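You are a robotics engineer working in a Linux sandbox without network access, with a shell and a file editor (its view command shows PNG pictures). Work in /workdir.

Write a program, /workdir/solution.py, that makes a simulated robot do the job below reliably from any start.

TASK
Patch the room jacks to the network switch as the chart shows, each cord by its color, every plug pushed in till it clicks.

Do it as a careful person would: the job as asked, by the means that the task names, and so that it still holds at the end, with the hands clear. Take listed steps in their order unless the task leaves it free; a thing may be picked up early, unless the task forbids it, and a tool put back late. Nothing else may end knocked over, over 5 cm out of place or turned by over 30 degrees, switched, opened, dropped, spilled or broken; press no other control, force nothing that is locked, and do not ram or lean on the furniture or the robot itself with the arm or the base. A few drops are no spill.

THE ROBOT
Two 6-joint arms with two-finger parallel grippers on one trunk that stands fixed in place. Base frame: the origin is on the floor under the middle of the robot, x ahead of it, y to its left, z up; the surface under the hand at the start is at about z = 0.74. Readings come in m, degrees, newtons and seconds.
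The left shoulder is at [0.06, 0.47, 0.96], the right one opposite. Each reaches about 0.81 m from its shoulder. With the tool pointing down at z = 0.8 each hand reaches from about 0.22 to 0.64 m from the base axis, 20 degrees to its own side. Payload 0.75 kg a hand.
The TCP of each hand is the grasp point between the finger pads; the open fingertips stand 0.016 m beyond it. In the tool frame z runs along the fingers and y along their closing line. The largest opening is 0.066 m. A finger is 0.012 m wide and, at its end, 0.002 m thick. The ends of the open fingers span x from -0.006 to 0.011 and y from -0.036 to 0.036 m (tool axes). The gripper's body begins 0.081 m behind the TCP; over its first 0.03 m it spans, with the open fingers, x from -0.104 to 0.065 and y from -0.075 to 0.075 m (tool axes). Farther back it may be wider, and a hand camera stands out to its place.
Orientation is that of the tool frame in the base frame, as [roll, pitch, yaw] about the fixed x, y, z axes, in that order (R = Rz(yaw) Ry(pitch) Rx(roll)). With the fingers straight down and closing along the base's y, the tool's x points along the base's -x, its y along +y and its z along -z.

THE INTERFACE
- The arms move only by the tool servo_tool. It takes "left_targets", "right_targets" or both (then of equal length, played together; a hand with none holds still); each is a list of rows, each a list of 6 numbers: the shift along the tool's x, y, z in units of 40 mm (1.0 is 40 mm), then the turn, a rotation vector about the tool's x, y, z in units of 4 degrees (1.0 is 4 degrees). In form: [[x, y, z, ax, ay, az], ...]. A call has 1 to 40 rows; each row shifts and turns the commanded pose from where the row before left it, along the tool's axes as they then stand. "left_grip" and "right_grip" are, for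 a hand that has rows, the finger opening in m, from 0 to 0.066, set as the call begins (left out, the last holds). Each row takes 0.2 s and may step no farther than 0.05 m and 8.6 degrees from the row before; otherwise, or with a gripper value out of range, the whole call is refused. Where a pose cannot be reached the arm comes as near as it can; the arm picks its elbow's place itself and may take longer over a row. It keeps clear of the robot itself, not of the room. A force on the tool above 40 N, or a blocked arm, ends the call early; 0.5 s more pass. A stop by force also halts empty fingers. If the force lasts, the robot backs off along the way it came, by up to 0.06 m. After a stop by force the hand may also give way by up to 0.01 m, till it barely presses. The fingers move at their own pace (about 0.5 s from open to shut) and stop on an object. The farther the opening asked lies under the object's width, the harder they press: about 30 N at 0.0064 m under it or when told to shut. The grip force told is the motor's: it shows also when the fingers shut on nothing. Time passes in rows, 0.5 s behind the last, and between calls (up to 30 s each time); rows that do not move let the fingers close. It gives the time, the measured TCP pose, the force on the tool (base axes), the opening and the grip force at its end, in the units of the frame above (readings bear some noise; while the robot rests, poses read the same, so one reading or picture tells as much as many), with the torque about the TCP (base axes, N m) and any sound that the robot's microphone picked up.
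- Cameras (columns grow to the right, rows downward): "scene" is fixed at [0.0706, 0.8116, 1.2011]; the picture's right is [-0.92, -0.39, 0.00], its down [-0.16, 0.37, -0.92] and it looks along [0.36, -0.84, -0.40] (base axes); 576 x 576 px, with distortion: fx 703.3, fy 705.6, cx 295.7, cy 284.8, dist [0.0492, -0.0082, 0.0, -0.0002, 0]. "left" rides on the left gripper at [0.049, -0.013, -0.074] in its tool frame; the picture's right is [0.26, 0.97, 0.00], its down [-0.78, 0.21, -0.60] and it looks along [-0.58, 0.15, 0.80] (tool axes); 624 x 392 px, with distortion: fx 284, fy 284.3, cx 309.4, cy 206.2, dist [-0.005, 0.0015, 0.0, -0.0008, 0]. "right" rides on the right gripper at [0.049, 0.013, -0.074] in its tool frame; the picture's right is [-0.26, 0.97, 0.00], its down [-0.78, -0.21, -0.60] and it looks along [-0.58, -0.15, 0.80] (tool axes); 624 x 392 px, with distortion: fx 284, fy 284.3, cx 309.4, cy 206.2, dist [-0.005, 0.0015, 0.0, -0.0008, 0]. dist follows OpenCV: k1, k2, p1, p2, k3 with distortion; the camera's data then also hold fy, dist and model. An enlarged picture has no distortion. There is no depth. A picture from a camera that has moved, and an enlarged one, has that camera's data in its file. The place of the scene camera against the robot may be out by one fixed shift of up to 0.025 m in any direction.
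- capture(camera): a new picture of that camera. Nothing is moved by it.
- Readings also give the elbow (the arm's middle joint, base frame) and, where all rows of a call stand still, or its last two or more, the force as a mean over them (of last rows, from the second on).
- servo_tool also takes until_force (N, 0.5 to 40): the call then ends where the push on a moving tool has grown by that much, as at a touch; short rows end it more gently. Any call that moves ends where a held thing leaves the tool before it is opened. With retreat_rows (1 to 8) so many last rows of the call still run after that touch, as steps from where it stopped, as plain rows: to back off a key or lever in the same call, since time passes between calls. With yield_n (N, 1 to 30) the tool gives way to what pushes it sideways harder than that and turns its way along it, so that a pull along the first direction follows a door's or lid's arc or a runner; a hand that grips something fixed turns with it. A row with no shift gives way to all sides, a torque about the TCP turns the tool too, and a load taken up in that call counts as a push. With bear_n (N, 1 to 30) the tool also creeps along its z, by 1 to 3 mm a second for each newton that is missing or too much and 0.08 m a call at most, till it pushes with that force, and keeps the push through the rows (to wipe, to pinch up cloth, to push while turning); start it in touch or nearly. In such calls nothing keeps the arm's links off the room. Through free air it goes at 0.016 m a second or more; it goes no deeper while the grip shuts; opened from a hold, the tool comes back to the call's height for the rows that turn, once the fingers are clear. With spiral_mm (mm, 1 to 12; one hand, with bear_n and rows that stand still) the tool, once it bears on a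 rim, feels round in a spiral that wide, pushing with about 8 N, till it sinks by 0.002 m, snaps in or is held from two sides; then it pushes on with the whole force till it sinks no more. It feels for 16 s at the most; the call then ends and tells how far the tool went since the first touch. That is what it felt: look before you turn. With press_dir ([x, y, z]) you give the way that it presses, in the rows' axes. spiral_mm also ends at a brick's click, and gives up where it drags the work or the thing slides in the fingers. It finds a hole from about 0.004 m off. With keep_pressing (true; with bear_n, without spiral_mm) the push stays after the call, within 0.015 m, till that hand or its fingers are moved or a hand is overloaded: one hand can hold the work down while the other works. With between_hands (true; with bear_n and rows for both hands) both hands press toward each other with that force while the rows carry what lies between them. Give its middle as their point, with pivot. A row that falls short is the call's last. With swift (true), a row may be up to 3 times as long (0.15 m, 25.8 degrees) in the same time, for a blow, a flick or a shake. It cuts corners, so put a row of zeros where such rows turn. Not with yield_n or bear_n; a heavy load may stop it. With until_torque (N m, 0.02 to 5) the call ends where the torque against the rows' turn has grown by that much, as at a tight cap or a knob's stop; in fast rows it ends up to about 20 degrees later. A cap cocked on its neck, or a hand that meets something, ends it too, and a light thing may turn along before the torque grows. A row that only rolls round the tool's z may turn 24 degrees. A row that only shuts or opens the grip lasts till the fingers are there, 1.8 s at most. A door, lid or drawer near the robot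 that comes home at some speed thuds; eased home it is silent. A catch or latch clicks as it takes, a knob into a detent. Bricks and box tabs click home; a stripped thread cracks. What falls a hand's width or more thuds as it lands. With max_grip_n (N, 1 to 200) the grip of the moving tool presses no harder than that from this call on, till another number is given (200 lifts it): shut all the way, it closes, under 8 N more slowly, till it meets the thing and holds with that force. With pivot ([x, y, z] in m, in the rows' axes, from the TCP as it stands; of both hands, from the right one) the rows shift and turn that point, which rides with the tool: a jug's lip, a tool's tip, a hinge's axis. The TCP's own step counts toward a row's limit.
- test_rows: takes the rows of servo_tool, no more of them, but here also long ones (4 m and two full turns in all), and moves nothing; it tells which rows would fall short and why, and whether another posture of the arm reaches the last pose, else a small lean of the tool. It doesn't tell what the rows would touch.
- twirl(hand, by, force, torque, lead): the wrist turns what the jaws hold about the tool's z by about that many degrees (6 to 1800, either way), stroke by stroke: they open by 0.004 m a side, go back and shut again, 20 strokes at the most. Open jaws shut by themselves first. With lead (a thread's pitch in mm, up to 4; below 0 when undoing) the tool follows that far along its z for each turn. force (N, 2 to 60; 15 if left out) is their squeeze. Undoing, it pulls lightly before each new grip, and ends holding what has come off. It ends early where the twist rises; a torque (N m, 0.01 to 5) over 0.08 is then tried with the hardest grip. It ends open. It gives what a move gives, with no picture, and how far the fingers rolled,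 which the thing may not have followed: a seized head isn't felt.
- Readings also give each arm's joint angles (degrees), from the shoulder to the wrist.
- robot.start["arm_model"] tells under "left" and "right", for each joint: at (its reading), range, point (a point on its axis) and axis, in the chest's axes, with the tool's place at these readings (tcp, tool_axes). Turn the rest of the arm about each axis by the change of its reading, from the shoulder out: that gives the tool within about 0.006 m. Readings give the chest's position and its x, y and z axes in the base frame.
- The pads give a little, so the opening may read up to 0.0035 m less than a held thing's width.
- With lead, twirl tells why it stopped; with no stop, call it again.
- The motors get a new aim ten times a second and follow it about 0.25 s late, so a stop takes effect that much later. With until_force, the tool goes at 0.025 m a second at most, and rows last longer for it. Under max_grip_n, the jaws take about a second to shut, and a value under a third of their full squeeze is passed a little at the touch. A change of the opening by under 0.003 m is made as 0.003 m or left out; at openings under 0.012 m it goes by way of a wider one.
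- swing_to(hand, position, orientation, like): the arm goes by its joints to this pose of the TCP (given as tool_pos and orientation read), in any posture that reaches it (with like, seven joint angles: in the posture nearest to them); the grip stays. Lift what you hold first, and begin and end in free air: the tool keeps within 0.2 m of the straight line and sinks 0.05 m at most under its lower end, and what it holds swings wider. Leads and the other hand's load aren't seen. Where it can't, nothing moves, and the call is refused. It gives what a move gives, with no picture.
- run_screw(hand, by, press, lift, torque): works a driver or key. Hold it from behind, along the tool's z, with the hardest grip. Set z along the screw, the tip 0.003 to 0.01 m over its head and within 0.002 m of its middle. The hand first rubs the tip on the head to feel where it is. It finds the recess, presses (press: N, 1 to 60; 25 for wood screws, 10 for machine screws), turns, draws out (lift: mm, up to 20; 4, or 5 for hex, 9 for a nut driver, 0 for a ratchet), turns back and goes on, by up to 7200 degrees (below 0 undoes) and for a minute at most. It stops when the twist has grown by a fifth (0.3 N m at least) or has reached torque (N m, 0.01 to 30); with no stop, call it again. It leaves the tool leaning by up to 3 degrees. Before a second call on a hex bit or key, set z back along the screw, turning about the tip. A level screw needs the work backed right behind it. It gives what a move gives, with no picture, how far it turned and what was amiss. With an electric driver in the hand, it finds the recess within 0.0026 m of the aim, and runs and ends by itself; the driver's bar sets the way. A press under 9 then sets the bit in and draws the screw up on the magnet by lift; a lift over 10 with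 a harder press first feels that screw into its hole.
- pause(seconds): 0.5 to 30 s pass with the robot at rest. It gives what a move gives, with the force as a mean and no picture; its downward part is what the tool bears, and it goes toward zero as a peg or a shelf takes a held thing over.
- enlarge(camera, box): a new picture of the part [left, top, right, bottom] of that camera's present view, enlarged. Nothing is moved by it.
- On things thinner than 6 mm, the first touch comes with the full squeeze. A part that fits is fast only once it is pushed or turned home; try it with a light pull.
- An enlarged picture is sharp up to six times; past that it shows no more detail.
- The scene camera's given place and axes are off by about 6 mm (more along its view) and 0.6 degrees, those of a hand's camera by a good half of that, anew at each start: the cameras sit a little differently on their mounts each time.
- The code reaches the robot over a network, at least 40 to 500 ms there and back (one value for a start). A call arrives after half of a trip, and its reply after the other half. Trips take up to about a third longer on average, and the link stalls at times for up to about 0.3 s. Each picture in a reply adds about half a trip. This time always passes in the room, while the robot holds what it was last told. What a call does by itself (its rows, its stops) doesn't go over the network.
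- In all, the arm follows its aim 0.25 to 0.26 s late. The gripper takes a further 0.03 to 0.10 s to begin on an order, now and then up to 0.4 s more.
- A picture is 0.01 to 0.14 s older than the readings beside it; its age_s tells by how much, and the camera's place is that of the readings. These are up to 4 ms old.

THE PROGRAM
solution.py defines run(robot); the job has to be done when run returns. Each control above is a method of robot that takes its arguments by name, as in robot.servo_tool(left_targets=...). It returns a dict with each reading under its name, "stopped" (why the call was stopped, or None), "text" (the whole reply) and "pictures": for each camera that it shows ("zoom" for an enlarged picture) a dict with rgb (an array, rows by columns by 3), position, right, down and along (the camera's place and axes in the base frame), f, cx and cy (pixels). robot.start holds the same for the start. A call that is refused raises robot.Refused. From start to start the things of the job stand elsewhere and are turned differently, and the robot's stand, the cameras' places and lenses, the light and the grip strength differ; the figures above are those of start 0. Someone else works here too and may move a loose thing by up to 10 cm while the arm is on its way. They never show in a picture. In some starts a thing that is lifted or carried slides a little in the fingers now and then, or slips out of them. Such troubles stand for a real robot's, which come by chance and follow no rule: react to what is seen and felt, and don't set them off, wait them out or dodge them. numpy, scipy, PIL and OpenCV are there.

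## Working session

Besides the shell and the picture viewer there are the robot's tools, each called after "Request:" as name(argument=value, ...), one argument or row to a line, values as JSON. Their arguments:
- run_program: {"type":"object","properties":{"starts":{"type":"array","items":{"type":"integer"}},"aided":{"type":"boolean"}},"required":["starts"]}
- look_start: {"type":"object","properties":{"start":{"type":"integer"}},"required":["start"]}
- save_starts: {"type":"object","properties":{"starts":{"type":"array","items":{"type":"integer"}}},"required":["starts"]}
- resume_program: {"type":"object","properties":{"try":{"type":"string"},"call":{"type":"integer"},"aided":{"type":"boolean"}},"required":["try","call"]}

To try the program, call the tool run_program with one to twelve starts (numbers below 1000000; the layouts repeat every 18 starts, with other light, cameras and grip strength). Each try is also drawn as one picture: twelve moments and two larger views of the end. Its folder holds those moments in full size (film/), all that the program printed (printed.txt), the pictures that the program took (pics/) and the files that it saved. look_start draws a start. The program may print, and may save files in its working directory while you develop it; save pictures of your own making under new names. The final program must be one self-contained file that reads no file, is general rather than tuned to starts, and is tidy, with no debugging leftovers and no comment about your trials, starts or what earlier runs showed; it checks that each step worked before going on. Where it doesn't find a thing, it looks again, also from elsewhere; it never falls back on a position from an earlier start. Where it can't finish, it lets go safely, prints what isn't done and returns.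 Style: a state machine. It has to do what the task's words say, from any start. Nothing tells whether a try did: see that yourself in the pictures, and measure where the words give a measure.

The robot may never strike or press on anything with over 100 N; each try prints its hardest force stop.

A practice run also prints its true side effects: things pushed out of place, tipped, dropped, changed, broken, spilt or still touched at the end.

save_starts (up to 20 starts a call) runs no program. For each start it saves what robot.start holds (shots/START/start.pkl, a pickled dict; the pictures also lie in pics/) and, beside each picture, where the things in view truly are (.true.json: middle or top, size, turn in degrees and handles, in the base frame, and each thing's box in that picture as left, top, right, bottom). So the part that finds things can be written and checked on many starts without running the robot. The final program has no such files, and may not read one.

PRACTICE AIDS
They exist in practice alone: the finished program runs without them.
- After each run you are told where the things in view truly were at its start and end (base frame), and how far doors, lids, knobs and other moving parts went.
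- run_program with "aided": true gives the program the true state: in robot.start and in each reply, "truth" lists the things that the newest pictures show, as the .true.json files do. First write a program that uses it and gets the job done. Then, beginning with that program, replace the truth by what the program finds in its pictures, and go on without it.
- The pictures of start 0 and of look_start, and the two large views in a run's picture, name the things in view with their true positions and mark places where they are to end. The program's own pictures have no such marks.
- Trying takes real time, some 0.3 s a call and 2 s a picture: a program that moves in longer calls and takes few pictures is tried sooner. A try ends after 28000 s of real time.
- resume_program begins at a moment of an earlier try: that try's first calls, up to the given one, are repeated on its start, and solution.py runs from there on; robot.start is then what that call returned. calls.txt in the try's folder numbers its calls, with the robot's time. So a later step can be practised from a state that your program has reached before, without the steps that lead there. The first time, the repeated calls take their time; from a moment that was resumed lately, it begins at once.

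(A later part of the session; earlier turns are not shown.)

Request:
run_program(
  starts=[0,1,2,3,4,5,6,7,8],
  aided=true,
)

```text
start 0: the program ran to its end; ended at 42 s after 27 calls; force stops 0; side effects: none; picture: runs/016_start0/film.png
truly, at the start (base frame, m): blue patch cord middle [0.338, -0.068, 0.743]; blue plug middle [0.263, 0.029, 0.746], turned 21.0 degrees; blue plug middle [0.306, 0.053, 0.746], turned 24.0 degrees; red patch cord middle [0.307, 0.31, 0.744]; red plug middle [0.361, 0.202, 0.746], turned -141.0 degrees; red plug middle [0.399, 0.222, 0.746], turned -143.0 degrees; green patch cord middle [0.352, -0.078, 0.746]; green plug middle [0.389, 0.04, 0.747], turned -29.0 degrees; green plug middle [0.431, 0.019, 0.747], turned -29.0 degrees; yellow patch cord middle [0.256, 0.265, 0.743]; yellow plug middle [0.247, 0.138, 0.746], turned -176.0 degrees; yellow plug middle [0.293, 0.148, 0.746], turned -170.0 degrees; beige star tile middle [0.37, -0.285, 0.745], turned -89.0 degrees; black and red corner tile middle [0.46, -0.285, 0.745], turned -88.0 degrees; black border strip middle [0.285, -0.315, 0.747], turned -90.0 degrees; plain red tile middle [0.55, -0.285, 0.745], turned -2.0 degrees
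truly, at the end (base frame, m): blue patch cord middle [0.338, -0.068, 0.743]; blue plug middle [0.263, 0.029, 0.746], turned 21.0 degrees; blue plug middle [0.306, 0.053, 0.746], turned 24.0 degrees; red patch cord middle [0.307, 0.31, 0.744]; red plug middle [0.361, 0.202, 0.746], turned -141.0 degrees; red plug middle [0.399, 0.222, 0.746], turned -143.0 degrees; green patch cord middle [0.352, -0.078, 0.746]; green plug middle [0.389, 0.04, 0.747], turned -29.0 degrees; green plug middle [0.431, 0.019, 0.747], turned -29.0 degrees; yellow patch cord middle [0.256, 0.265, 0.743]; yellow plug middle [0.247, 0.138, 0.746], turned -176.0 degrees; yellow plug middle [0.293, 0.148, 0.746], turned -170.0 degrees; green tile spacer middle [0.295, -0.428, 0.753], turned -90.0 degrees; black border strip middle [0.285, -0.315, 0.747], turned -90.0 degrees; green tile spacer middle [0.295, -0.481, 0.753], turned -90.0 degrees; plain red tile middle [0.37, -0.37, 0.745], turned -3.0 degrees

start 1: the program crashed; ended at 14 s after 7 calls; force stops 0; side effects: none; picture: runs/016_start1/film.png
truly, at the start (base frame, m): blue patch cord middle [0.354, -0.004, 0.743]; blue plug middle [0.329, 0.118, 0.746], turned 0.0 degrees; blue plug middle [0.377, 0.118, 0.746], turned 0.0 degrees; red patch cord middle [0.491, 0.364, 0.743]; red plug middle [0.434, 0.26, 0.746], turned 152.0 degrees; red plug middle [0.476, 0.238, 0.746], turned 152.0 degrees; green patch cord middle [0.452, -0.035, 0.743]; green plug middle [0.443, 0.089, 0.746], turned -7.0 degrees; green plug middle [0.491, 0.083, 0.746], turned -7.0 degrees; yellow patch cord middle [0.319, 0.311, 0.743]; yellow plug middle [0.299, 0.188, 0.746], turned -178.0 degrees; yellow plug middle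 [0.347, 0.19, 0.746], turned -178.0 degrees; beige star tile middle [0.42, -0.235, 0.745], turned -89.0 degrees; black border strip middle [0.335, -0.265, 0.747], turned -90.0 degrees; black and red corner tile middle [0.51, -0.235, 0.745], turned -88.0 degrees; plain red tile middle [0.42, -0.32, 0.745], turned -3.0 degrees
truly, at the end (base frame, m): blue patch cord middle [0.354, -0.004, 0.743]; blue plug middle [0.329, 0.118, 0.746], turned 0.0 degrees; blue plug middle [0.377, 0.118, 0.746], turned 0.0 degrees; red patch cord middle [0.491, 0.364, 0.743]; red plug middle [0.434, 0.26, 0.746], turned 152.0 degrees; red plug middle [0.476, 0.238, 0.746], turned 152.0 degrees; green patch cord middle [0.452, -0.035, 0.743]; green plug middle [0.443, 0.089, 0.746], turned -7.0 degrees; green plug middle [0.491, 0.083, 0.746], turned -7.0 degrees; yellow patch cord middle [0.319, 0.311, 0.743]; yellow plug middle [0.299, 0.188, 0.746], turned -178.0 degrees; yellow plug middle [0.347, 0.19, 0.746], turned -178.0 degrees; green tile spacer middle [0.345, -0.378, 0.753], turned -90.0 degrees; green tile spacer middle [0.345, -0.431, 0.753], turned -90.0 degrees; black border strip middle [0.335, -0.265, 0.747], turned -90.0 degrees; beige star tile middle [0.42, -0.235, 0.745], turned -89.0 degrees
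Traceback (most recent call last):
  File "solution.py", line 936, in run
    arm, seen = find_panel(arms)
    ^^^^^^^^^
TypeError: cannot unpack non-iterable NoneType object

start 2: the program crashed; ended at 11 s after 7 calls; force stops 0; side effects: none; picture: runs/016_start2/film.png
truly, at the start (base frame, m): blue patch cord middle [0.3, -0.211, 0.743]; blue plug middle [0.259, -0.093, 0.746], turned 8.0 degrees; blue plug middle [0.307, -0.087, 0.746], turned 8.0 degrees; red patch cord middle [0.408, 0.169, 0.743]; red plug middle [0.397, 0.045, 0.746], turned -174.0 degrees; red plug middle [0.444, 0.05, 0.746], turned -174.0 degrees; green patch cord middle [0.426, -0.221, 0.743]; green plug middle [0.363, -0.113, 0.746], turned 19.0 degrees; green plug middle [0.408, -0.097, 0.746], turned 19.0 degrees; yellow patch cord middle [0.282, 0.215, 0.743]; yellow plug middle [0.254, 0.093, 0.746], turned 178.0 degrees; yellow plug middle [0.302, 0.091, 0.746], turned 178.0 degrees; beige star tile middle [0.37, -0.385, 0.745], turned -89.0 degrees; black and red corner tile middle [0.46, -0.385, 0.745], turned -88.0 degrees; black border strip middle [0.285, -0.415, 0.747], turned -90.0 degrees; plain red tile middle [0.55, -0.385, 0.745], turned -2.0 degrees
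truly, at the end (base frame, m): blue patch cord middle [0.3, -0.211, 0.743]; blue plug middle [0.259, -0.093, 0.746], turned 8.0 degrees; blue plug middle [0.307, -0.087, 0.746], turned 8.0 degrees; red patch cord middle [0.408, 0.169, 0.743]; red plug middle [0.397, 0.045, 0.746], turned -174.0 degrees; red plug middle [0.444, 0.05, 0.746], turned -174.0 degrees; green patch cord middle [0.426, -0.221, 0.743]; green plug middle [0.363, -0.113, 0.746], turned 19.0 degrees; green plug middle [0.408, -0.097, 0.746], turned 19.0 degrees; yellow patch cord middle [0.282, 0.215, 0.743]; yellow plug middle [0.254, 0.093, 0.746], turned 178.0 degrees; yellow plug middle [0.302, 0.091, 0.746], turned 178.0 degrees; black border strip middle [0.285, -0.415, 0.747], turned -90.0 degrees; beige star tile middle [0.37, -0.385, 0.745], turned -89.0 degrees; plain red tile middle [0.37, -0.47, 0.745], turned -3.0 degrees; green tile spacer middle [0.295, -0.528, 0.753], turned -90.0 degrees
Traceback (most recent call last):
  File "solution.py", line 936, in run
    arm, seen = find_panel(arms)
    ^^^^^^^^^
TypeError: cannot unpack non-iterable NoneType object

start 3: the program crashed; ended at 13 s after 7 calls; force stops 0; side effects: none; picture: runs/016_start3/film.png
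truly, at the start (base frame, m): blue patch cord middle [0.396, -0.031, 0.744]; blue plug middle [0.306, 0.057, 0.746], turned 34.0 degrees; blue plug middle [0.34, 0.077, 0.747], turned 40.0 degrees; red patch cord middle [0.368, 0.303, 0.743]; red plug middle [0.423, 0.198, 0.747], turned -139.0 degrees; red plug middle [0.459, 0.214, 0.746], turned -144.0 degrees; green patch cord middle [0.419, -0.02, 0.745]; green plug middle [0.394, 0.102, 0.746], turned -2.0 degrees; green plug middle [0.442, 0.103, 0.746], turned 2.0 degrees; yellow patch cord middle [0.391, 0.291, 0.745]; yellow plug middle [0.311, 0.199, 0.747], turned 153.0 degrees; yellow plug middle [0.349, 0.172, 0.746], turned 153.0 degrees; chrome sleeve middle [0.36, 0.53, 0.763], turned -90.0 degrees; red scrap tray middle [0.49, 0.56, 0.754], turned -90.0 degrees; worn brown cartridge middle [0.378, 0.61, 0.783], turned -90.0 degrees; black border strip middle [0.335, -0.315, 0.747], turned -90.0 degrees
truly, at the end (base frame, m): blue patch cord middle [0.396, -0.031, 0.744]; blue plug middle [0.306, 0.057, 0.746], turned 34.0 degrees; blue plug middle [0.34, 0.077, 0.747], turned 40.0 degrees; red patch cord middle [0.368, 0.303, 0.743]; red plug middle [0.423, 0.198, 0.747], turned -139.0 degrees; red plug middle [0.459, 0.214, 0.746], turned -144.0 degrees; green patch cord middle [0.419, -0.02, 0.745]; green plug middle [0.394, 0.102, 0.746], turned -2.0 degrees; green plug middle [0.442, 0.103, 0.746], turned 2.0 degrees; yellow patch cord middle [0.391, 0.291, 0.745]; yellow plug middle [0.311, 0.199, 0.747], turned 153.0 degrees; yellow plug middle [0.349, 0.172, 0.746], turned 153.0 degrees; green tile spacer middle [0.345, -0.428, 0.753], turned -90.0 degrees; black border strip middle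 [0.335, -0.315, 0.747], turned -90.0 degrees; green tile spacer middle [0.345, -0.481, 0.753], turned -90.0 degrees; plain red tile middle [0.42, -0.37, 0.745], turned -3.0 degrees
Traceback (most recent call last):
  File "solution.py", line 936, in run
    arm, seen = find_panel(arms)
    ^^^^^^^^^
TypeError: cannot unpack non-iterable NoneType object

start 4: the program ran to its end; ended at 43 s after 27 calls; force stops 0; side effects: none; picture: runs/016_start4/film.png
truly, at the start (base frame, m): blue patch cord middle [0.373, -0.132, 0.743]; blue plug middle [0.303, -0.028, 0.746], turned 23.0 degrees; blue plug middle [0.344, -0.013, 0.746], turned 23.0 degrees; red patch cord middle [0.413, 0.244, 0.744]; red plug middle [0.436, 0.122, 0.746], turned -156.0 degrees; red plug middle [0.493, 0.144, 0.748], turned -155.0 degrees; green patch cord middle [0.414, -0.159, 0.744]; green plug middle [0.414, -0.035, 0.747], turned -8.0 degrees; green plug middle [0.435, -0.039, 0.746], turned 2.0 degrees; yellow patch cord middle [0.487, 0.155, 0.743]; yellow plug middle [0.446, 0.037, 0.746], turned 174.0 degrees; yellow plug middle [0.494, 0.031, 0.746], turned 173.0 degrees; beige star tile middle [0.42, -0.385, 0.745], turned -89.0 degrees; black border strip middle [0.335, -0.415, 0.747], turned -90.0 degrees; black and red corner tile middle [0.51, -0.385, 0.745], turned -88.0 degrees; chrome sleeve middle [0.36, 0.43, 0.763], turned -90.0 degrees
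truly, at the end (base frame, m): blue patch cord middle [0.373, -0.132, 0.743]; blue plug middle [0.344, -0.013, 0.746], turned 23.0 degrees; red patch cord middle [0.413, 0.244, 0.744]; red plug middle [0.436, 0.122, 0.746], turned -156.0 degrees; red plug middle [0.493, 0.144, 0.748], turned -155.0 degrees; green patch cord middle [0.414, -0.159, 0.744]; green plug middle [0.414, -0.035, 0.747], turned -8.0 degrees; green plug middle [0.435, -0.039, 0.746], turned 2.0 degrees; yellow patch cord middle [0.487, 0.155, 0.743]; yellow plug middle [0.446, 0.037, 0.746], turned 174.0 degrees; yellow plug middle [0.494, 0.031, 0.746], turned 173.0 degrees; black border strip middle [0.335, -0.415, 0.747], turned -90.0 degrees; chrome sleeve middle [0.36, 0.43, 0.763], turned -90.0 degrees; beige star tile middle [0.42, -0.385, 0.745], turned -89.0 degrees; worn brown cartridge middle [0.378, 0.51, 0.783], turned -90.0 degrees; green tile spacer middle [0.345, -0.528, 0.753], turned -90.0 degrees

start 5: the program crashed; ended at 11 s after 7 calls; force stops 0; side effects: none; picture: runs/016_start5/film.png
truly, at the start (base frame, m): blue patch cord middle [0.305, -0.141, 0.743]; blue plug middle [0.266, -0.023, 0.746], turned 7.0 degrees; blue plug middle [0.313, -0.017, 0.746], turned 7.0 degrees; red patch cord middle [0.386, 0.226, 0.743]; red plug middle [0.352, 0.106, 0.746], turned 176.0 degrees; red plug middle [0.4, 0.102, 0.746], turned 176.0 degrees; green patch cord middle [0.402, -0.223, 0.743]; green plug middle [0.348, -0.11, 0.746], turned 15.0 degrees; green plug middle [0.394, -0.098, 0.746], turned 15.0 degrees; yellow patch cord middle [0.294, 0.232, 0.743]; yellow plug middle [0.247, 0.117, 0.746], turned 168.0 degrees; yellow plug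 middle [0.294, 0.107, 0.746], turned 168.0 degrees; beige star tile middle [0.37, -0.385, 0.745], turned -89.0 degrees; black and red corner tile middle [0.46, -0.385, 0.745], turned -88.0 degrees; black border strip middle [0.285, -0.415, 0.747], turned -90.0 degrees; plain red tile middle [0.55, -0.385, 0.745], turned -2.0 degrees
truly, at the end (base frame, m): blue patch cord middle [0.305, -0.141, 0.743]; blue plug middle [0.266, -0.023, 0.746], turned 7.0 degrees; blue plug middle [0.313, -0.017, 0.746], turned 7.0 degrees; red patch cord middle [0.386, 0.226, 0.743]; red plug middle [0.352, 0.106, 0.746], turned 176.0 degrees; red plug middle [0.4, 0.102, 0.746], turned 176.0 degrees; green patch cord middle [0.402, -0.223, 0.743]; green plug middle [0.348, -0.11, 0.746], turned 15.0 degrees; green plug middle [0.394, -0.098, 0.746], turned 15.0 degrees; yellow patch cord middle [0.294, 0.232, 0.743]; yellow plug middle [0.247, 0.117, 0.746], turned 168.0 degrees; yellow plug middle [0.294, 0.107, 0.746], turned 168.0 degrees; black border strip middle [0.285, -0.415, 0.747], turned -90.0 degrees; beige star tile middle [0.37, -0.385, 0.745], turned -89.0 degrees; plain red tile middle [0.37, -0.47, 0.745], turned -3.0 degrees; green tile spacer middle [0.295, -0.528, 0.753], turned -90.0 degrees
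Traceback (most recent call last):
  File "solution.py", line 936, in run
    arm, seen = find_panel(arms)
    ^^^^^^^^^
TypeError: cannot unpack non-iterable NoneType object

start 6: the program crashed; ended at 12 s after 7 calls; force stops 0; side effects: none; picture: runs/016_start6/film.png
truly, at the start (base frame, m): blue patch cord middle [0.281, -0.104, 0.744]; blue plug middle [0.212, 0.004, 0.746], turned 25.0 degrees; blue plug middle [0.244, 0.007, 0.747], turned 31.0 degrees; red patch cord middle [0.378, 0.315, 0.743]; red plug middle [0.308, 0.212, 0.746], turned 157.0 degrees; red plug middle [0.352, 0.193, 0.746], turned 157.0 degrees; green patch cord middle [0.313, -0.041, 0.743]; green plug middle [0.317, 0.087, 0.746], turned -13.0 degrees; green plug middle [0.362, 0.069, 0.746], turned -7.0 degrees; yellow patch cord middle [0.216, 0.265, 0.743]; yellow plug middle [0.204, 0.141, 0.746], turned -175.0 degrees; yellow plug middle [0.251, 0.146, 0.746], turned -175.0 degrees; chrome sleeve middle [0.26, 0.53, 0.763], turned -90.0 degrees; red scrap tray middle [0.39, 0.56, 0.754], turned -90.0 degrees; worn brown cartridge middle [0.278, 0.61, 0.783], turned -90.0 degrees; beige star tile middle [0.32, -0.285, 0.745], turned -89.0 degrees
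truly, at the end (base frame, m): blue patch cord middle [0.281, -0.104, 0.744]; blue plug middle [0.212, 0.004, 0.746], turned 25.0 degrees; blue plug middle [0.244, 0.007, 0.747], turned 31.0 degrees; red patch cord middle [0.378, 0.315, 0.743]; red plug middle [0.308, 0.212, 0.746], turned 157.0 degrees; red plug middle [0.352, 0.193, 0.746], turned 157.0 degrees; green patch cord middle [0.313, -0.041, 0.743]; green plug middle [0.317, 0.087, 0.746], turned -13.0 degrees; green plug middle [0.362, 0.069, 0.746], turned -7.0 degrees; yellow patch cord middle [0.216, 0.265, 0.743]; yellow plug middle [0.204, 0.141, 0.746], turned -175.0 degrees; yellow plug middle [0.251, 0.146, 0.746], turned -175.0 degrees; green tile spacer middle [0.245, -0.428, 0.753], turned -90.0 degrees; plain red tile middle [0.32, -0.37, 0.745], turned -3.0 degrees; green tile spacer middle [0.245, -0.481, 0.753], turned -90.0 degrees; beige star tile middle [0.32, -0.285, 0.745], turned -89.0 degrees
Traceback (most recent call last):
  File "solution.py", line 936, in run
    arm, seen = find_panel(arms)
    ^^^^^^^^^
TypeError: cannot unpack non-iterable NoneType object

start 7: the program ran to its end; ended at 42 s after 27 calls; force stops 0; side effects: none; picture: runs/016_start7/film.png
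truly, at the start (base frame, m): blue patch cord middle [0.263, 0.008, 0.744]; blue plug middle [0.222, 0.129, 0.746], turned 8.0 degrees; blue plug middle [0.27, 0.129, 0.746], turned 8.0 degrees; red patch cord middle [0.404, 0.394, 0.743]; red plug middle [0.338, 0.293, 0.746], turned 150.0 degrees; red plug middle [0.38, 0.269, 0.746], turned 150.0 degrees; green patch cord middle [0.291, -0.118, 0.743]; green plug middle [0.325, 0.002, 0.747], turned -29.0 degrees; green plug middle [0.359, -0.016, 0.746], turned -24.0 degrees; yellow patch cord middle [0.309, 0.269, 0.743]; yellow plug middle [0.332, 0.161, 0.746], turned -179.0 degrees; yellow plug middle [0.38, 0.162, 0.746], turned -179.0 degrees; chrome sleeve middle [0.26, 0.58, 0.763], turned -90.0 degrees; beige star tile middle [0.32, -0.235, 0.745], turned -89.0 degrees; red scrap tray middle [0.39, 0.61, 0.754], turned -90.0 degrees; black and red corner tile middle [0.41, -0.235, 0.745], turned -88.0 degrees
truly, at the end (base frame, m): blue patch cord middle [0.263, 0.008, 0.744]; blue plug middle [0.222, 0.129, 0.746], turned 8.0 degrees; blue plug middle [0.27, 0.129, 0.746], turned 8.0 degrees; red patch cord middle [0.404, 0.394, 0.743]; red plug middle [0.338, 0.293, 0.746], turned 150.0 degrees; red plug middle [0.38, 0.269, 0.746], turned 150.0 degrees; green patch cord middle [0.291, -0.118, 0.743]; green plug middle [0.325, 0.002, 0.747], turned -29.0 degrees; green plug middle [0.359, -0.016, 0.746], turned -24.0 degrees; yellow patch cord middle [0.309, 0.269, 0.743]; yellow plug middle [0.332, 0.161, 0.746], turned -179.0 degrees; yellow plug middle [0.38, 0.162, 0.746], turned -179.0 degrees; green tile spacer middle [0.245, -0.378, 0.753], turned -90.0 degrees; green tile spacer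 middle [0.245, -0.431, 0.753], turned -90.0 degrees; plain red tile middle [0.32, -0.32, 0.745], turned -3.0 degrees; black border strip middle [0.235, -0.265, 0.747], turned -90.0 degrees

start 8: the program ran to its end; ended at 45 s after 31 calls; force stops 0; side effects: none; picture: runs/016_start8/film.png
truly, at the start (base frame, m): blue patch cord middle [0.258, -0.275, 0.743]; blue plug middle [0.247, -0.151, 0.746], turned -6.0 degrees; blue plug middle [0.295, -0.157, 0.746], turned -6.0 degrees; red patch cord middle [0.341, 0.163, 0.743]; red plug middle [0.344, 0.038, 0.746], turned -168.0 degrees; red plug middle [0.391, 0.049, 0.746], turned -168.0 degrees; green patch cord middle [0.398, -0.307, 0.743]; green plug middle [0.353, -0.191, 0.746], turned 10.0 degrees; green plug middle [0.4, -0.182, 0.746], turned 10.0 degrees; yellow patch cord middle [0.282, 0.057, 0.743]; yellow plug middle [0.29, -0.067, 0.746], turned -165.0 degrees; yellow plug middle [0.337, -0.055, 0.746], turned -165.0 degrees; chrome sleeve middle [0.31, 0.38, 0.763], turned -90.0 degrees; red scrap tray middle [0.44, 0.41, 0.754], turned -90.0 degrees; beige star tile middle [0.37, -0.435, 0.745], turned -89.0 degrees; worn brown cartridge middle [0.328, 0.46, 0.783], turned -90.0 degrees
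truly, at the end (base frame, m): blue patch cord middle [0.258, -0.275, 0.743]; blue plug middle [0.247, -0.151, 0.746], turned -6.0 degrees; blue plug middle [0.295, -0.157, 0.746], turned -6.0 degrees; red patch cord middle [0.341, 0.163, 0.743]; red plug middle [0.344, 0.038, 0.746], turned -168.0 degrees; red plug middle [0.391, 0.049, 0.746], turned -168.0 degrees; green patch cord middle [0.398, -0.307, 0.743]; green plug middle [0.353, -0.191, 0.746], turned 10.0 degrees; green plug middle [0.4, -0.182, 0.746], turned 10.0 degrees; yellow patch cord middle [0.282, 0.057, 0.743]; yellow plug middle [0.29, -0.067, 0.746], turned -165.0 degrees; yellow plug middle [0.337, -0.055, 0.746], turned -165.0 degrees; chrome sleeve middle [0.31, 0.38, 0.763], turned -90.0 degrees; black border strip middle [0.285, -0.465, 0.747], turned -90.0 degrees; beige star tile middle [0.37, -0.435, 0.745], turned -89.0 degrees; red scrap tray middle [0.44, 0.41, 0.754], turned -90.0 degrees
```

Request:
run_program(
  starts=[9,10,11,12,13,14,15,16,17],
  aided=true,
)

```text
start 9: the program ran to its end; ended at 48 s after 31 calls; force stops 0; side effects: none; picture: runs/017_start9/film.png
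truly, at the start (base frame, m): blue patch cord middle [0.294, -0.042, 0.743]; blue plug middle [0.265, 0.079, 0.746], turned 3.0 degrees; blue plug middle [0.312, 0.081, 0.746], turned 2.0 degrees; red patch cord middle [0.358, 0.32, 0.744]; red plug middle [0.379, 0.199, 0.746], turned -161.0 degrees; red plug middle [0.421, 0.212, 0.746], turned -158.0 degrees; green patch cord middle [0.379, -0.15, 0.743]; green plug middle [0.365, -0.026, 0.746], turned -4.0 degrees; green plug middle [0.413, -0.03, 0.746], turned -4.0 degrees; yellow patch cord middle [0.303, 0.34, 0.744]; yellow plug middle [0.273, 0.217, 0.746], turned 178.0 degrees; yellow plug middle [0.31, 0.221, 0.746], turned 169.0 degrees; beige star tile middle [0.37, -0.285, 0.745], turned -89.0 degrees; black and red corner tile middle [0.46, -0.285, 0.745], turned -88.0 degrees; chrome sleeve middle [0.31, 0.53, 0.763], turned -90.0 degrees; black border strip middle [0.285, -0.315, 0.747], turned -90.0 degrees
truly, at the end (base frame, m): blue patch cord middle [0.294, -0.042, 0.743]; blue plug middle [0.265, 0.079, 0.746], turned 3.0 degrees; red patch cord middle [0.358, 0.32, 0.744]; red plug middle [0.421, 0.212, 0.746], turned -158.0 degrees; green patch cord middle [0.379, -0.15, 0.743]; green plug middle [0.413, -0.03, 0.746], turned -4.0 degrees; yellow plug middle [0.273, 0.217, 0.746], turned 178.0 degrees; green tile spacer middle [0.295, -0.428, 0.753], turned -90.0 degrees; black border strip middle [0.285, -0.315, 0.747], turned -90.0 degrees; green tile spacer middle [0.295, -0.481, 0.753], turned -90.0 degrees; plain red tile middle [0.37, -0.37, 0.745], turned -3.0 degrees; beige star tile middle [0.37, -0.285, 0.745], turned -89.0 degrees; chrome sleeve middle [0.31, 0.53,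 0.763], turned -90.0 degrees; black and red corner tile middle [0.46, -0.37, 0.745], turned -87.0 degrees; black and red corner tile middle [0.46, -0.285, 0.745], turned -88.0 degrees; worn brown cartridge middle [0.328, 0.61, 0.783], turned -90.0 degrees

start 10: the program crashed; ended at 12 s after 7 calls; force stops 0; side effects: none; picture: runs/017_start10/film.png
truly, at the start (base frame, m): blue patch cord middle [0.239, -0.031, 0.743]; blue plug middle [0.251, 0.093, 0.746], turned -16.0 degrees; blue plug middle [0.297, 0.08, 0.746], turned -16.0 degrees; red patch cord middle [0.406, 0.366, 0.743]; red plug middle [0.393, 0.242, 0.746], turned -175.0 degrees; red plug middle [0.441, 0.246, 0.746], turned -175.0 degrees; green patch cord middle [0.39, 0.014, 0.743]; green plug middle [0.397, 0.138, 0.746], turned -14.0 degrees; green plug middle [0.444, 0.126, 0.746], turned -14.0 degrees; yellow patch cord middle [0.26, 0.299, 0.743]; yellow plug middle [0.276, 0.176, 0.746], turned -162.0 degrees; yellow plug middle [0.321, 0.191, 0.746], turned -162.0 degrees; beige star tile middle [0.37, -0.285, 0.745], turned -89.0 degrees; black and red corner tile middle [0.46, -0.285, 0.745], turned -88.0 degrees; black border strip middle [0.285, -0.315, 0.747], turned -90.0 degrees; plain red tile middle [0.55, -0.285, 0.745], turned -2.0 degrees
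truly, at the end (base frame, m): blue patch cord middle [0.239, -0.031, 0.743]; blue plug middle [0.251, 0.093, 0.746], turned -16.0 degrees; blue plug middle [0.297, 0.08, 0.746], turned -16.0 degrees; red patch cord middle [0.406, 0.366, 0.743]; red plug middle [0.393, 0.242, 0.746], turned -175.0 degrees; red plug middle [0.441, 0.246, 0.746], turned -175.0 degrees; green patch cord middle [0.39, 0.014, 0.743]; green plug middle [0.397, 0.138, 0.746], turned -14.0 degrees; green plug middle [0.444, 0.126, 0.746], turned -14.0 degrees; yellow patch cord middle [0.26, 0.299, 0.743]; yellow plug middle [0.276, 0.176, 0.746], turned -162.0 degrees; yellow plug middle [0.321, 0.191, 0.746], turned -162.0 degrees; green tile spacer middle [0.295, -0.428, 0.753], turned -90.0 degrees; black border strip middle [0.285, -0.315, 0.747], turned -90.0 degrees; green tile spacer middle [0.295, -0.481, 0.753], turned -90.0 degrees; plain red tile middle [0.37, -0.37, 0.745], turned -3.0 degrees
Traceback (most recent call last):
  File "solution.py", line 936, in run
    arm, seen = find_panel(arms)
    ^^^^^^^^^
TypeError: cannot unpack non-iterable NoneType object

start 11: the program ran to its end; ended at 54 s after 29 calls; force stops 0; side effects: none; picture: runs/017_start11/film.png
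truly, at the start (base frame, m): blue patch cord middle [0.314, -0.035, 0.743]; blue plug middle [0.324, 0.089, 0.746], turned -16.0 degrees; blue plug middle [0.37, 0.076, 0.746], turned -16.0 degrees; red patch cord middle [0.44, 0.35, 0.743]; red plug middle [0.441, 0.228, 0.746], turned -174.0 degrees; red plug middle [0.488, 0.233, 0.746], turned -174.0 degrees; green patch cord middle [0.414, -0.062, 0.743]; green plug middle [0.422, 0.062, 0.746], turned -15.0 degrees; green plug middle [0.469, 0.05, 0.746], turned -15.0 degrees; yellow patch cord middle [0.429, 0.45, 0.743]; yellow plug middle [0.431, 0.326, 0.746], turned -168.0 degrees; yellow plug middle [0.478, 0.336, 0.746], turned -168.0 degrees; beige star tile middle [0.42, -0.235, 0.745], turned -89.0 degrees; black border strip middle [0.335, -0.265, 0.747], turned -90.0 degrees; black and red corner tile middle [0.51, -0.235, 0.745], turned -88.0 degrees; plain red tile middle [0.42, -0.32, 0.745], turned -3.0 degrees
truly, at the end (base frame, m): blue patch cord middle [0.314, -0.035, 0.743]; blue plug middle [0.324, 0.089, 0.746], turned -16.0 degrees; blue plug middle [0.37, 0.076, 0.746], turned -16.0 degrees; red patch cord middle [0.44, 0.35, 0.743]; red plug middle [0.441, 0.228, 0.746], turned -174.0 degrees; red plug middle [0.488, 0.233, 0.746], turned -174.0 degrees; green patch cord middle [0.414, -0.062, 0.743]; green plug middle [0.422, 0.062, 0.746], turned -15.0 degrees; green plug middle [0.469, 0.05, 0.746], turned -15.0 degrees; yellow patch cord middle [0.429, 0.45, 0.743]; yellow plug middle [0.431, 0.326, 0.746], turned -168.0 degrees; yellow plug middle [0.478, 0.336, 0.746], turned -168.0 degrees; green tile spacer middle [0.345, -0.378, 0.753], turned -90.0 degrees; green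 tile spacer middle [0.345, -0.431, 0.753], turned -90.0 degrees; black border strip middle [0.335, -0.265, 0.747], turned -90.0 degrees; plain red tile middle [0.42, -0.32, 0.745], turned -3.0 degrees

start 12: the program ran to its end; ended at 43 s after 27 calls; force stops 0; side effects: none; picture: runs/017_start12/film.png
truly, at the start (base frame, m): blue patch cord middle [0.259, -0.094, 0.743]; blue plug middle [0.223, 0.025, 0.746], turned 6.0 degrees; blue plug middle [0.271, 0.03, 0.746], turned 6.0 degrees; red patch cord middle [0.383, 0.366, 0.743]; red plug middle [0.346, 0.249, 0.746], turned 170.0 degrees; red plug middle [0.393, 0.24, 0.746], turned 170.0 degrees; green patch cord middle [0.357, 0.018, 0.743]; green plug middle [0.346, 0.142, 0.746], turned -6.0 degrees; green plug middle [0.393, 0.137, 0.746], turned -6.0 degrees; yellow patch cord middle [0.293, 0.325, 0.743]; yellow plug middle [0.243, 0.21, 0.746], turned 167.0 degrees; yellow plug middle [0.29, 0.2, 0.746], turned 167.0 degrees; chrome sleeve middle [0.26, 0.58, 0.763], turned -90.0 degrees; red scrap tray middle [0.39, 0.61, 0.754], turned -90.0 degrees; beige star tile middle [0.32, -0.235, 0.745], turned -89.0 degrees; worn brown cartridge middle [0.278, 0.66, 0.783], turned -90.0 degrees
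truly, at the end (base frame, m): blue patch cord middle [0.259, -0.094, 0.743]; blue plug middle [0.223, 0.025, 0.746], turned 6.0 degrees; blue plug middle [0.271, 0.03, 0.746], turned 6.0 degrees; red patch cord middle [0.383, 0.366, 0.743]; red plug middle [0.346, 0.249, 0.746], turned 170.0 degrees; red plug middle [0.393, 0.24, 0.746], turned 170.0 degrees; green patch cord middle [0.357, 0.018, 0.743]; green plug middle [0.346, 0.142, 0.746], turned -6.0 degrees; green plug middle [0.393, 0.137, 0.746], turned -6.0 degrees; yellow patch cord middle [0.293, 0.325, 0.743]; yellow plug middle [0.243, 0.21, 0.746], turned 167.0 degrees; yellow plug middle [0.29, 0.2, 0.746], turned 167.0 degrees; green tile spacer middle [0.245, -0.378, 0.753], turned -90.0 degrees; green tile spacer middle [0.245, -0.431, 0.753], turned -90.0 degrees; plain red tile middle [0.32, -0.32, 0.745], turned -3.0 degrees; black border strip middle [0.235, -0.265, 0.747], turned -90.0 degrees

start 13: the program ran to its end; ended at 51 s after 27 calls; force stops 0; side effects: none; picture: runs/017_start13/film.png
truly, at the start (base frame, m): blue patch cord middle [0.26, -0.199, 0.743]; blue plug middle [0.239, -0.076, 0.746], turned -1.0 degrees; blue plug middle [0.287, -0.077, 0.746], turned -1.0 degrees; red patch cord middle [0.436, 0.196, 0.743]; red plug middle [0.381, 0.084, 0.746], turned 165.0 degrees; red plug middle [0.427, 0.072, 0.746], turned 165.0 degrees; green patch cord middle [0.447, -0.266, 0.743]; green plug middle [0.359, -0.177, 0.746], turned 33.0 degrees; green plug middle [0.399, -0.151, 0.746], turned 33.0 degrees; yellow patch cord middle [0.343, 0.086, 0.743]; yellow plug middle [0.319, -0.034, 0.746], turned 176.0 degrees; yellow plug middle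 [0.367, -0.037, 0.746], turned 176.0 degrees; beige star tile middle [0.37, -0.435, 0.745], turned -89.0 degrees; chrome sleeve middle [0.31, 0.38, 0.763], turned -90.0 degrees; black and red corner tile middle [0.46, -0.435, 0.745], turned -88.0 degrees; black border strip middle [0.285, -0.465, 0.747], turned -90.0 degrees
truly, at the end (base frame, m): blue patch cord middle [0.26, -0.199, 0.743]; blue plug middle [0.239, -0.076, 0.746], turned -1.0 degrees; blue plug middle [0.287, -0.077, 0.746], turned -1.0 degrees; red patch cord middle [0.436, 0.196, 0.743]; red plug middle [0.381, 0.084, 0.746], turned 165.0 degrees; red plug middle [0.427, 0.072, 0.746], turned 165.0 degrees; green patch cord middle [0.447, -0.266, 0.743]; green plug middle [0.359, -0.177, 0.746], turned 33.0 degrees; green plug middle [0.399, -0.151, 0.746], turned 33.0 degrees; yellow patch cord middle [0.343, 0.086, 0.743]; yellow plug middle [0.319, -0.034, 0.746], turned 176.0 degrees; yellow plug middle [0.367, -0.037, 0.746], turned 176.0 degrees; chrome sleeve middle [0.31, 0.38, 0.763], turned -90.0 degrees; worn brown cartridge middle [0.328, 0.46, 0.783], turned -90.0 degrees; black border strip middle [0.285, -0.465, 0.747], turned -90.0 degrees; beige star tile middle [0.37, -0.435, 0.745], turned -89.0 degrees

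start 14: the program ran to its end; ended at 37 s after 27 calls; force stops 0; side effects: none; picture: runs/017_start14/film.png
truly, at the start (base frame, m): blue patch cord middle [0.22, -0.191, 0.743]; blue plug middle [0.252, -0.071, 0.746], turned -4.0 degrees; red patch cord middle [0.293, 0.212, 0.744]; red plug middle [0.3, 0.091, 0.747], turned -164.0 degrees; red plug middle [0.346, 0.097, 0.746], turned -164.0 degrees; green patch cord middle [0.331, -0.16, 0.743]; green plug middle [0.341, -0.035, 0.746], turned -16.0 degrees; green plug middle [0.387, -0.048, 0.746], turned -16.0 degrees; yellow patch cord middle [0.26, 0.149, 0.743]; yellow plug middle [0.255, 0.024, 0.746], turned 167.0 degrees; beige star tile middle [0.32, -0.385, 0.745], turned -89.0 degrees; black and red corner tile middle [0.41, -0.385, 0.745], turned -88.0 degrees; black border strip middle [0.235, -0.415, 0.747], turned -90.0 degrees; chrome sleeve middle [0.26, 0.43, 0.763], turned -90.0 degrees; plain red tile middle [0.5, -0.385, 0.745], turned -2.0 degrees; plain red tile middle [0.32, -0.47, 0.745], turned -3.0 degrees
truly, at the end (base frame, m): blue patch cord middle [0.22, -0.191, 0.743]; blue plug middle [0.252, -0.071, 0.746], turned -4.0 degrees; red patch cord middle [0.293, 0.212, 0.744]; red plug middle [0.3, 0.091, 0.747], turned -164.0 degrees; red plug middle [0.346, 0.097, 0.746], turned -164.0 degrees; green patch cord middle [0.331, -0.16, 0.743]; green plug middle [0.341, -0.035, 0.746], turned -16.0 degrees; green plug middle [0.387, -0.048, 0.746], turned -16.0 degrees; yellow patch cord middle [0.26, 0.149, 0.743]; yellow plug middle [0.255, 0.024, 0.746], turned 167.0 degrees; chrome sleeve middle [0.26, 0.43, 0.763], turned -90.0 degrees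; beige star tile middle [0.32, -0.385, 0.745], turned -89.0 degrees; black border strip middle [0.235, -0.415, 0.747], turned -90.0 degrees; worn brown cartridge middle [0.278, 0.51, 0.783], turned -90.0 degrees; plain red tile middle [0.32, -0.47, 0.745], turned -3.0 degrees; black and red corner tile middle [0.41, -0.385, 0.745], turned -88.0 degrees

start 15: the program crashed; ended at 11 s after 7 calls; force stops 0; side effects: none; picture: runs/017_start15/film.png
truly, at the start (base frame, m): blue patch cord middle [0.251, -0.197, 0.743]; blue plug middle [0.277, -0.076, 0.746], turned -23.0 degrees; blue plug middle [0.321, -0.095, 0.746], turned -23.0 degrees; red patch cord middle [0.388, 0.163, 0.743]; red plug middle [0.379, 0.039, 0.746], turned -173.0 degrees; red plug middle [0.427, 0.045, 0.746], turned -173.0 degrees; green patch cord middle [0.408, -0.21, 0.743]; green plug middle [0.378, -0.089, 0.746], turned 3.0 degrees; green plug middle [0.426, -0.087, 0.746], turned 3.0 degrees; yellow patch cord middle [0.259, 0.141, 0.743]; yellow plug middle [0.282, 0.019, 0.746], turned -159.0 degrees; yellow plug middle [0.327, 0.036, 0.746], turned -159.0 degrees; chrome sleeve middle [0.31, 0.43, 0.763], turned -90.0 degrees; beige star tile middle [0.37, -0.385, 0.745], turned -89.0 degrees
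truly, at the end (base frame, m): blue patch cord middle [0.251, -0.197, 0.743]; blue plug middle [0.277, -0.076, 0.746], turned -23.0 degrees; blue plug middle [0.321, -0.095, 0.746], turned -23.0 degrees; red patch cord middle [0.388, 0.163, 0.743]; red plug middle [0.379, 0.039, 0.746], turned -173.0 degrees; red plug middle [0.427, 0.045, 0.746], turned -173.0 degrees; green patch cord middle [0.408, -0.21, 0.743]; green plug middle [0.378, -0.089, 0.746], turned 3.0 degrees; green plug middle [0.426, -0.087, 0.746], turned 3.0 degrees; yellow patch cord middle [0.259, 0.141, 0.743]; yellow plug middle [0.282, 0.019, 0.746], turned -159.0 degrees; yellow plug middle [0.327, 0.036, 0.746], turned -159.0 degrees; black border strip middle [0.285, -0.415, 0.747], turned -90.0 degrees; beige star tile middle [0.37, -0.385, 0.745], turned -89.0 degrees; plain red tile middle [0.37, -0.47, 0.745], turned -3.0 degrees; green tile spacer middle [0.295, -0.528, 0.753], turned -90.0 degrees
Traceback (most recent call last):
  File "solution.py", line 936, in run
    arm, seen = find_panel(arms)
    ^^^^^^^^^
TypeError: cannot unpack non-iterable NoneType object

start 16: the program crashed; ended at 11 s after 7 calls; force stops 0; side effects: none; picture: runs/017_start16/film.png
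truly, at the start (base frame, m): blue patch cord middle [0.253, -0.286, 0.743]; blue plug middle [0.266, -0.163, 0.746], turned -17.0 degrees; blue plug middle [0.312, -0.177, 0.746], turned -17.0 degrees; red patch cord middle [0.393, 0.199, 0.743]; red plug middle [0.387, 0.074, 0.746], turned -172.0 degrees; red plug middle [0.434, 0.081, 0.746], turned -172.0 degrees; green patch cord middle [0.392, -0.165, 0.743]; green plug middle [0.328, -0.057, 0.746], turned 20.0 degrees; green plug middle [0.373, -0.041, 0.746], turned 20.0 degrees; yellow patch cord middle [0.281, 0.196, 0.743]; yellow plug middle [0.254, 0.075, 0.746], turned 178.0 degrees; yellow plug middle [0.302, 0.073, 0.746], turned 178.0 degrees; chrome sleeve middle [0.31, 0.38, 0.763], turned -90.0 degrees; beige star tile middle [0.37, -0.435, 0.745], turned -89.0 degrees; black and red corner tile middle [0.46, -0.435, 0.745], turned -88.0 degrees; black border strip middle [0.285, -0.465, 0.747], turned -90.0 degrees
truly, at the end (base frame, m): blue patch cord middle [0.253, -0.286, 0.743]; blue plug middle [0.266, -0.163, 0.746], turned -17.0 degrees; blue plug middle [0.312, -0.177, 0.746], turned -17.0 degrees; red patch cord middle [0.393, 0.199, 0.743]; red plug middle [0.387, 0.074, 0.746], turned -172.0 degrees; red plug middle [0.434, 0.081, 0.746], turned -172.0 degrees; green patch cord middle [0.392, -0.165, 0.743]; green plug middle [0.328, -0.057, 0.746], turned 20.0 degrees; green plug middle [0.373, -0.041, 0.746], turned 20.0 degrees; yellow patch cord middle [0.281, 0.196, 0.743]; yellow plug middle [0.254, 0.075, 0.746], turned 178.0 degrees; yellow plug middle [0.302, 0.073, 0.746], turned 178.0 degrees; black border strip middle [0.285, -0.465, 0.747], turned -90.0 degrees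; beige star tile middle [0.37, -0.435, 0.745], turned -89.0 degrees; plain red tile middle [0.37, -0.52, 0.745], turned -3.0 degrees; green tile spacer middle [0.295, -0.578, 0.753], turned -90.0 degrees
Traceback (most recent call last):
  File "solution.py", line 936, in run
    arm, seen = find_panel(arms)
    ^^^^^^^^^
TypeError: cannot unpack non-iterable NoneType object

start 17: the program crashed; ended at 13 s after 7 calls; force stops 0; side effects: none; picture: runs/017_start17/film.png
truly, at the start (base frame, m): blue patch cord middle [0.331, -0.036, 0.743]; blue plug middle [0.322, 0.089, 0.746], turned -7.0 degrees; blue plug middle [0.37, 0.083, 0.746], turned -7.0 degrees; red patch cord middle [0.433, 0.37, 0.744]; red plug middle [0.434, 0.248, 0.746], turned -167.0 degrees; red plug middle [0.482, 0.253, 0.746], turned -168.0 degrees; green patch cord middle [0.453, -0.104, 0.743]; green plug middle [0.411, 0.014, 0.746], turned 8.0 degrees; green plug middle [0.459, 0.021, 0.746], turned 8.0 degrees; yellow patch cord middle [0.37, 0.419, 0.744]; yellow plug middle [0.324, 0.296, 0.746], turned 167.0 degrees; yellow plug middle [0.37, 0.303, 0.746], turned 162.0 degrees; chrome sleeve middle [0.36, 0.58, 0.763], turned -90.0 degrees; red scrap tray middle [0.49, 0.61, 0.754], turned -90.0 degrees; black border strip middle [0.335, -0.265, 0.747], turned -90.0 degrees; beige star tile middle [0.42, -0.235, 0.745], turned -89.0 degrees
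truly, at the end (base frame, m): blue patch cord middle [0.331, -0.036, 0.743]; blue plug middle [0.322, 0.089, 0.746], turned -7.0 degrees; blue plug middle [0.37, 0.083, 0.746], turned -7.0 degrees; red patch cord middle [0.433, 0.37, 0.744]; red plug middle [0.434, 0.248, 0.746], turned -167.0 degrees; red plug middle [0.482, 0.253, 0.746], turned -168.0 degrees; green patch cord middle [0.453, -0.104, 0.743]; green plug middle [0.411, 0.014, 0.746], turned 8.0 degrees; green plug middle [0.459, 0.021, 0.746], turned 8.0 degrees; yellow patch cord middle [0.37, 0.419, 0.744]; yellow plug middle [0.324, 0.296, 0.746], turned 167.0 degrees; yellow plug middle [0.37, 0.303, 0.746], turned 162.0 degrees; green tile spacer middle [0.345, -0.378, 0.753], turned -90.0 degrees; green tile spacer middle [0.345, -0.431, 0.753], turned -90.0 degrees; black border strip middle [0.335, -0.265, 0.747], turned -90.0 degrees; beige star tile middle [0.42, -0.235, 0.745], turned -89.0 degrees
Traceback (most recent call last):
  File "solution.py", line 936, in run
    arm, seen = find_panel(arms)
    ^^^^^^^^^
TypeError: cannot unpack non-iterable NoneType object
```

```bash
cd /workdir && for d in runs/016_start* runs/017_start*; do echo $d $(grep -h "rows\|panel \|PANEL" $d/log.txt | grep -v calib | cut -c1-90| tr '\n' ' ') $(grep -c '!!' $d/log.txt); done; python3 - <<'E'
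import cv2,glob,numpy as np
ims=[cv2.imread(f'/workdir/runs/{d}/s{n:04d}_find.jpg') for d,n in (('016_start1',3),('016_start2',7),('016_start3',3),('016_start6',3),('017_start15',7),('017_start17',3))]
cv2.imwrite('/workdir/tmp/m.png',np.vstack([np.hstack(ims[k:k+2]) for k in (0,2,4)]))
E
```

```text
runs/016_start0 [3] rows [(4, False), (5, True)] [3] panel [462.3 118.1 791.7 -2.8 -0.6 1.8] 0.8789115646258503 646 [27] PANEL [452.2 114.4 790. 0. 0. -1.1] 0
runs/016_start1 [3] rows [] [5] rows [(3, False)] [7] rows [] 0
runs/016_start2 [3] rows [] [5] rows [] [7] rows [] 0
runs/016_start3 [3] rows [] [5] rows [] [7] rows [] 0
runs/016_start4 [3] rows [(6, False)] [3] panel [510.1 21.8 785.1 1.9 0.3 -2.1] 0.8708053691275168 519 [27] PANEL [505.5 14.3 790. 0. 0. -1.4] 0
runs/016_start5 [3] rows [(4, False)] [5] rows [] [7] rows [(4, False)] 0
runs/016_start6 [3] rows [] [5] rows [] [7] rows [] 0
runs/016_start7 [3] rows [(6, False), (5, True)] [3] panel [415.8 175.8 789.5 0.5 -0.4 -0.2] 0.819918144611187 601 [27] PANEL [409.9 166.5 790. 0. 0. -1. ] 0
runs/016_start8 [3] rows [(4, False)] [5] rows [] [7] rows [(5, True)] [7] panel [463.1 -26.2 788.3 -0.3 0.4 0.2] 0.8021534320323015 596 [31] PANEL [461.8 -27.9 790. 0. 0. -0.1] 0
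runs/017_start10 [3] rows [] [5] rows [] [7] rows [] 0
runs/017_start11 [3] rows [(5, False)] [5] rows [(6, False), (4, True)] [5] panel [518.1 174.9 794.1 -1.7 -0. 1.5] 0.9278033794162827 604 [29] PANEL [508.7 156.4 790. 0. 0. -0.4] 0
runs/017_start12 [3] rows [(6, False), (5, True)] [3] panel [399.3 179.8 776. -2.3 3. 2.8] 0.8864942528735632 617 [27] PANEL [411.9 181.8 790. 0. 0. 1.6] 0
runs/017_start13 [3] rows [(6, False)] [3] panel [456.6 -33.6 790.2 0.4 0.1 -2. ] 0.9975429975429976 406 [27] PANEL [455.8 -28.5 790. 0. 0. -1.3] 0
runs/017_start14 [3] rows [(6, False)] [3] panel [412.5 21.8 786.6 2.9 -1.6 -3.6] 1.0 404 [27] PANEL [411.9 19. 790. 0. 0. -1.4] 0
runs/017_start15 [3] rows [(3, False)] [5] rows [] [7] rows [(3, True)] 0
runs/017_start16 [3] rows [] [5] rows [] [7] rows [] 0
runs/017_start17 [3] rows [] [5] rows [] [7] rows [] 0
runs/017_start9 [3] rows [(4, False), (3, True)] [5] rows [] [7] rows [(5, True)] [7] panel [465.1 127.5 787.2 1.2 0.3 -0.6] 0.9136302294197031 677 [31] PANEL [457.6 114.9 790. 0. 0. -1.5] 0
```

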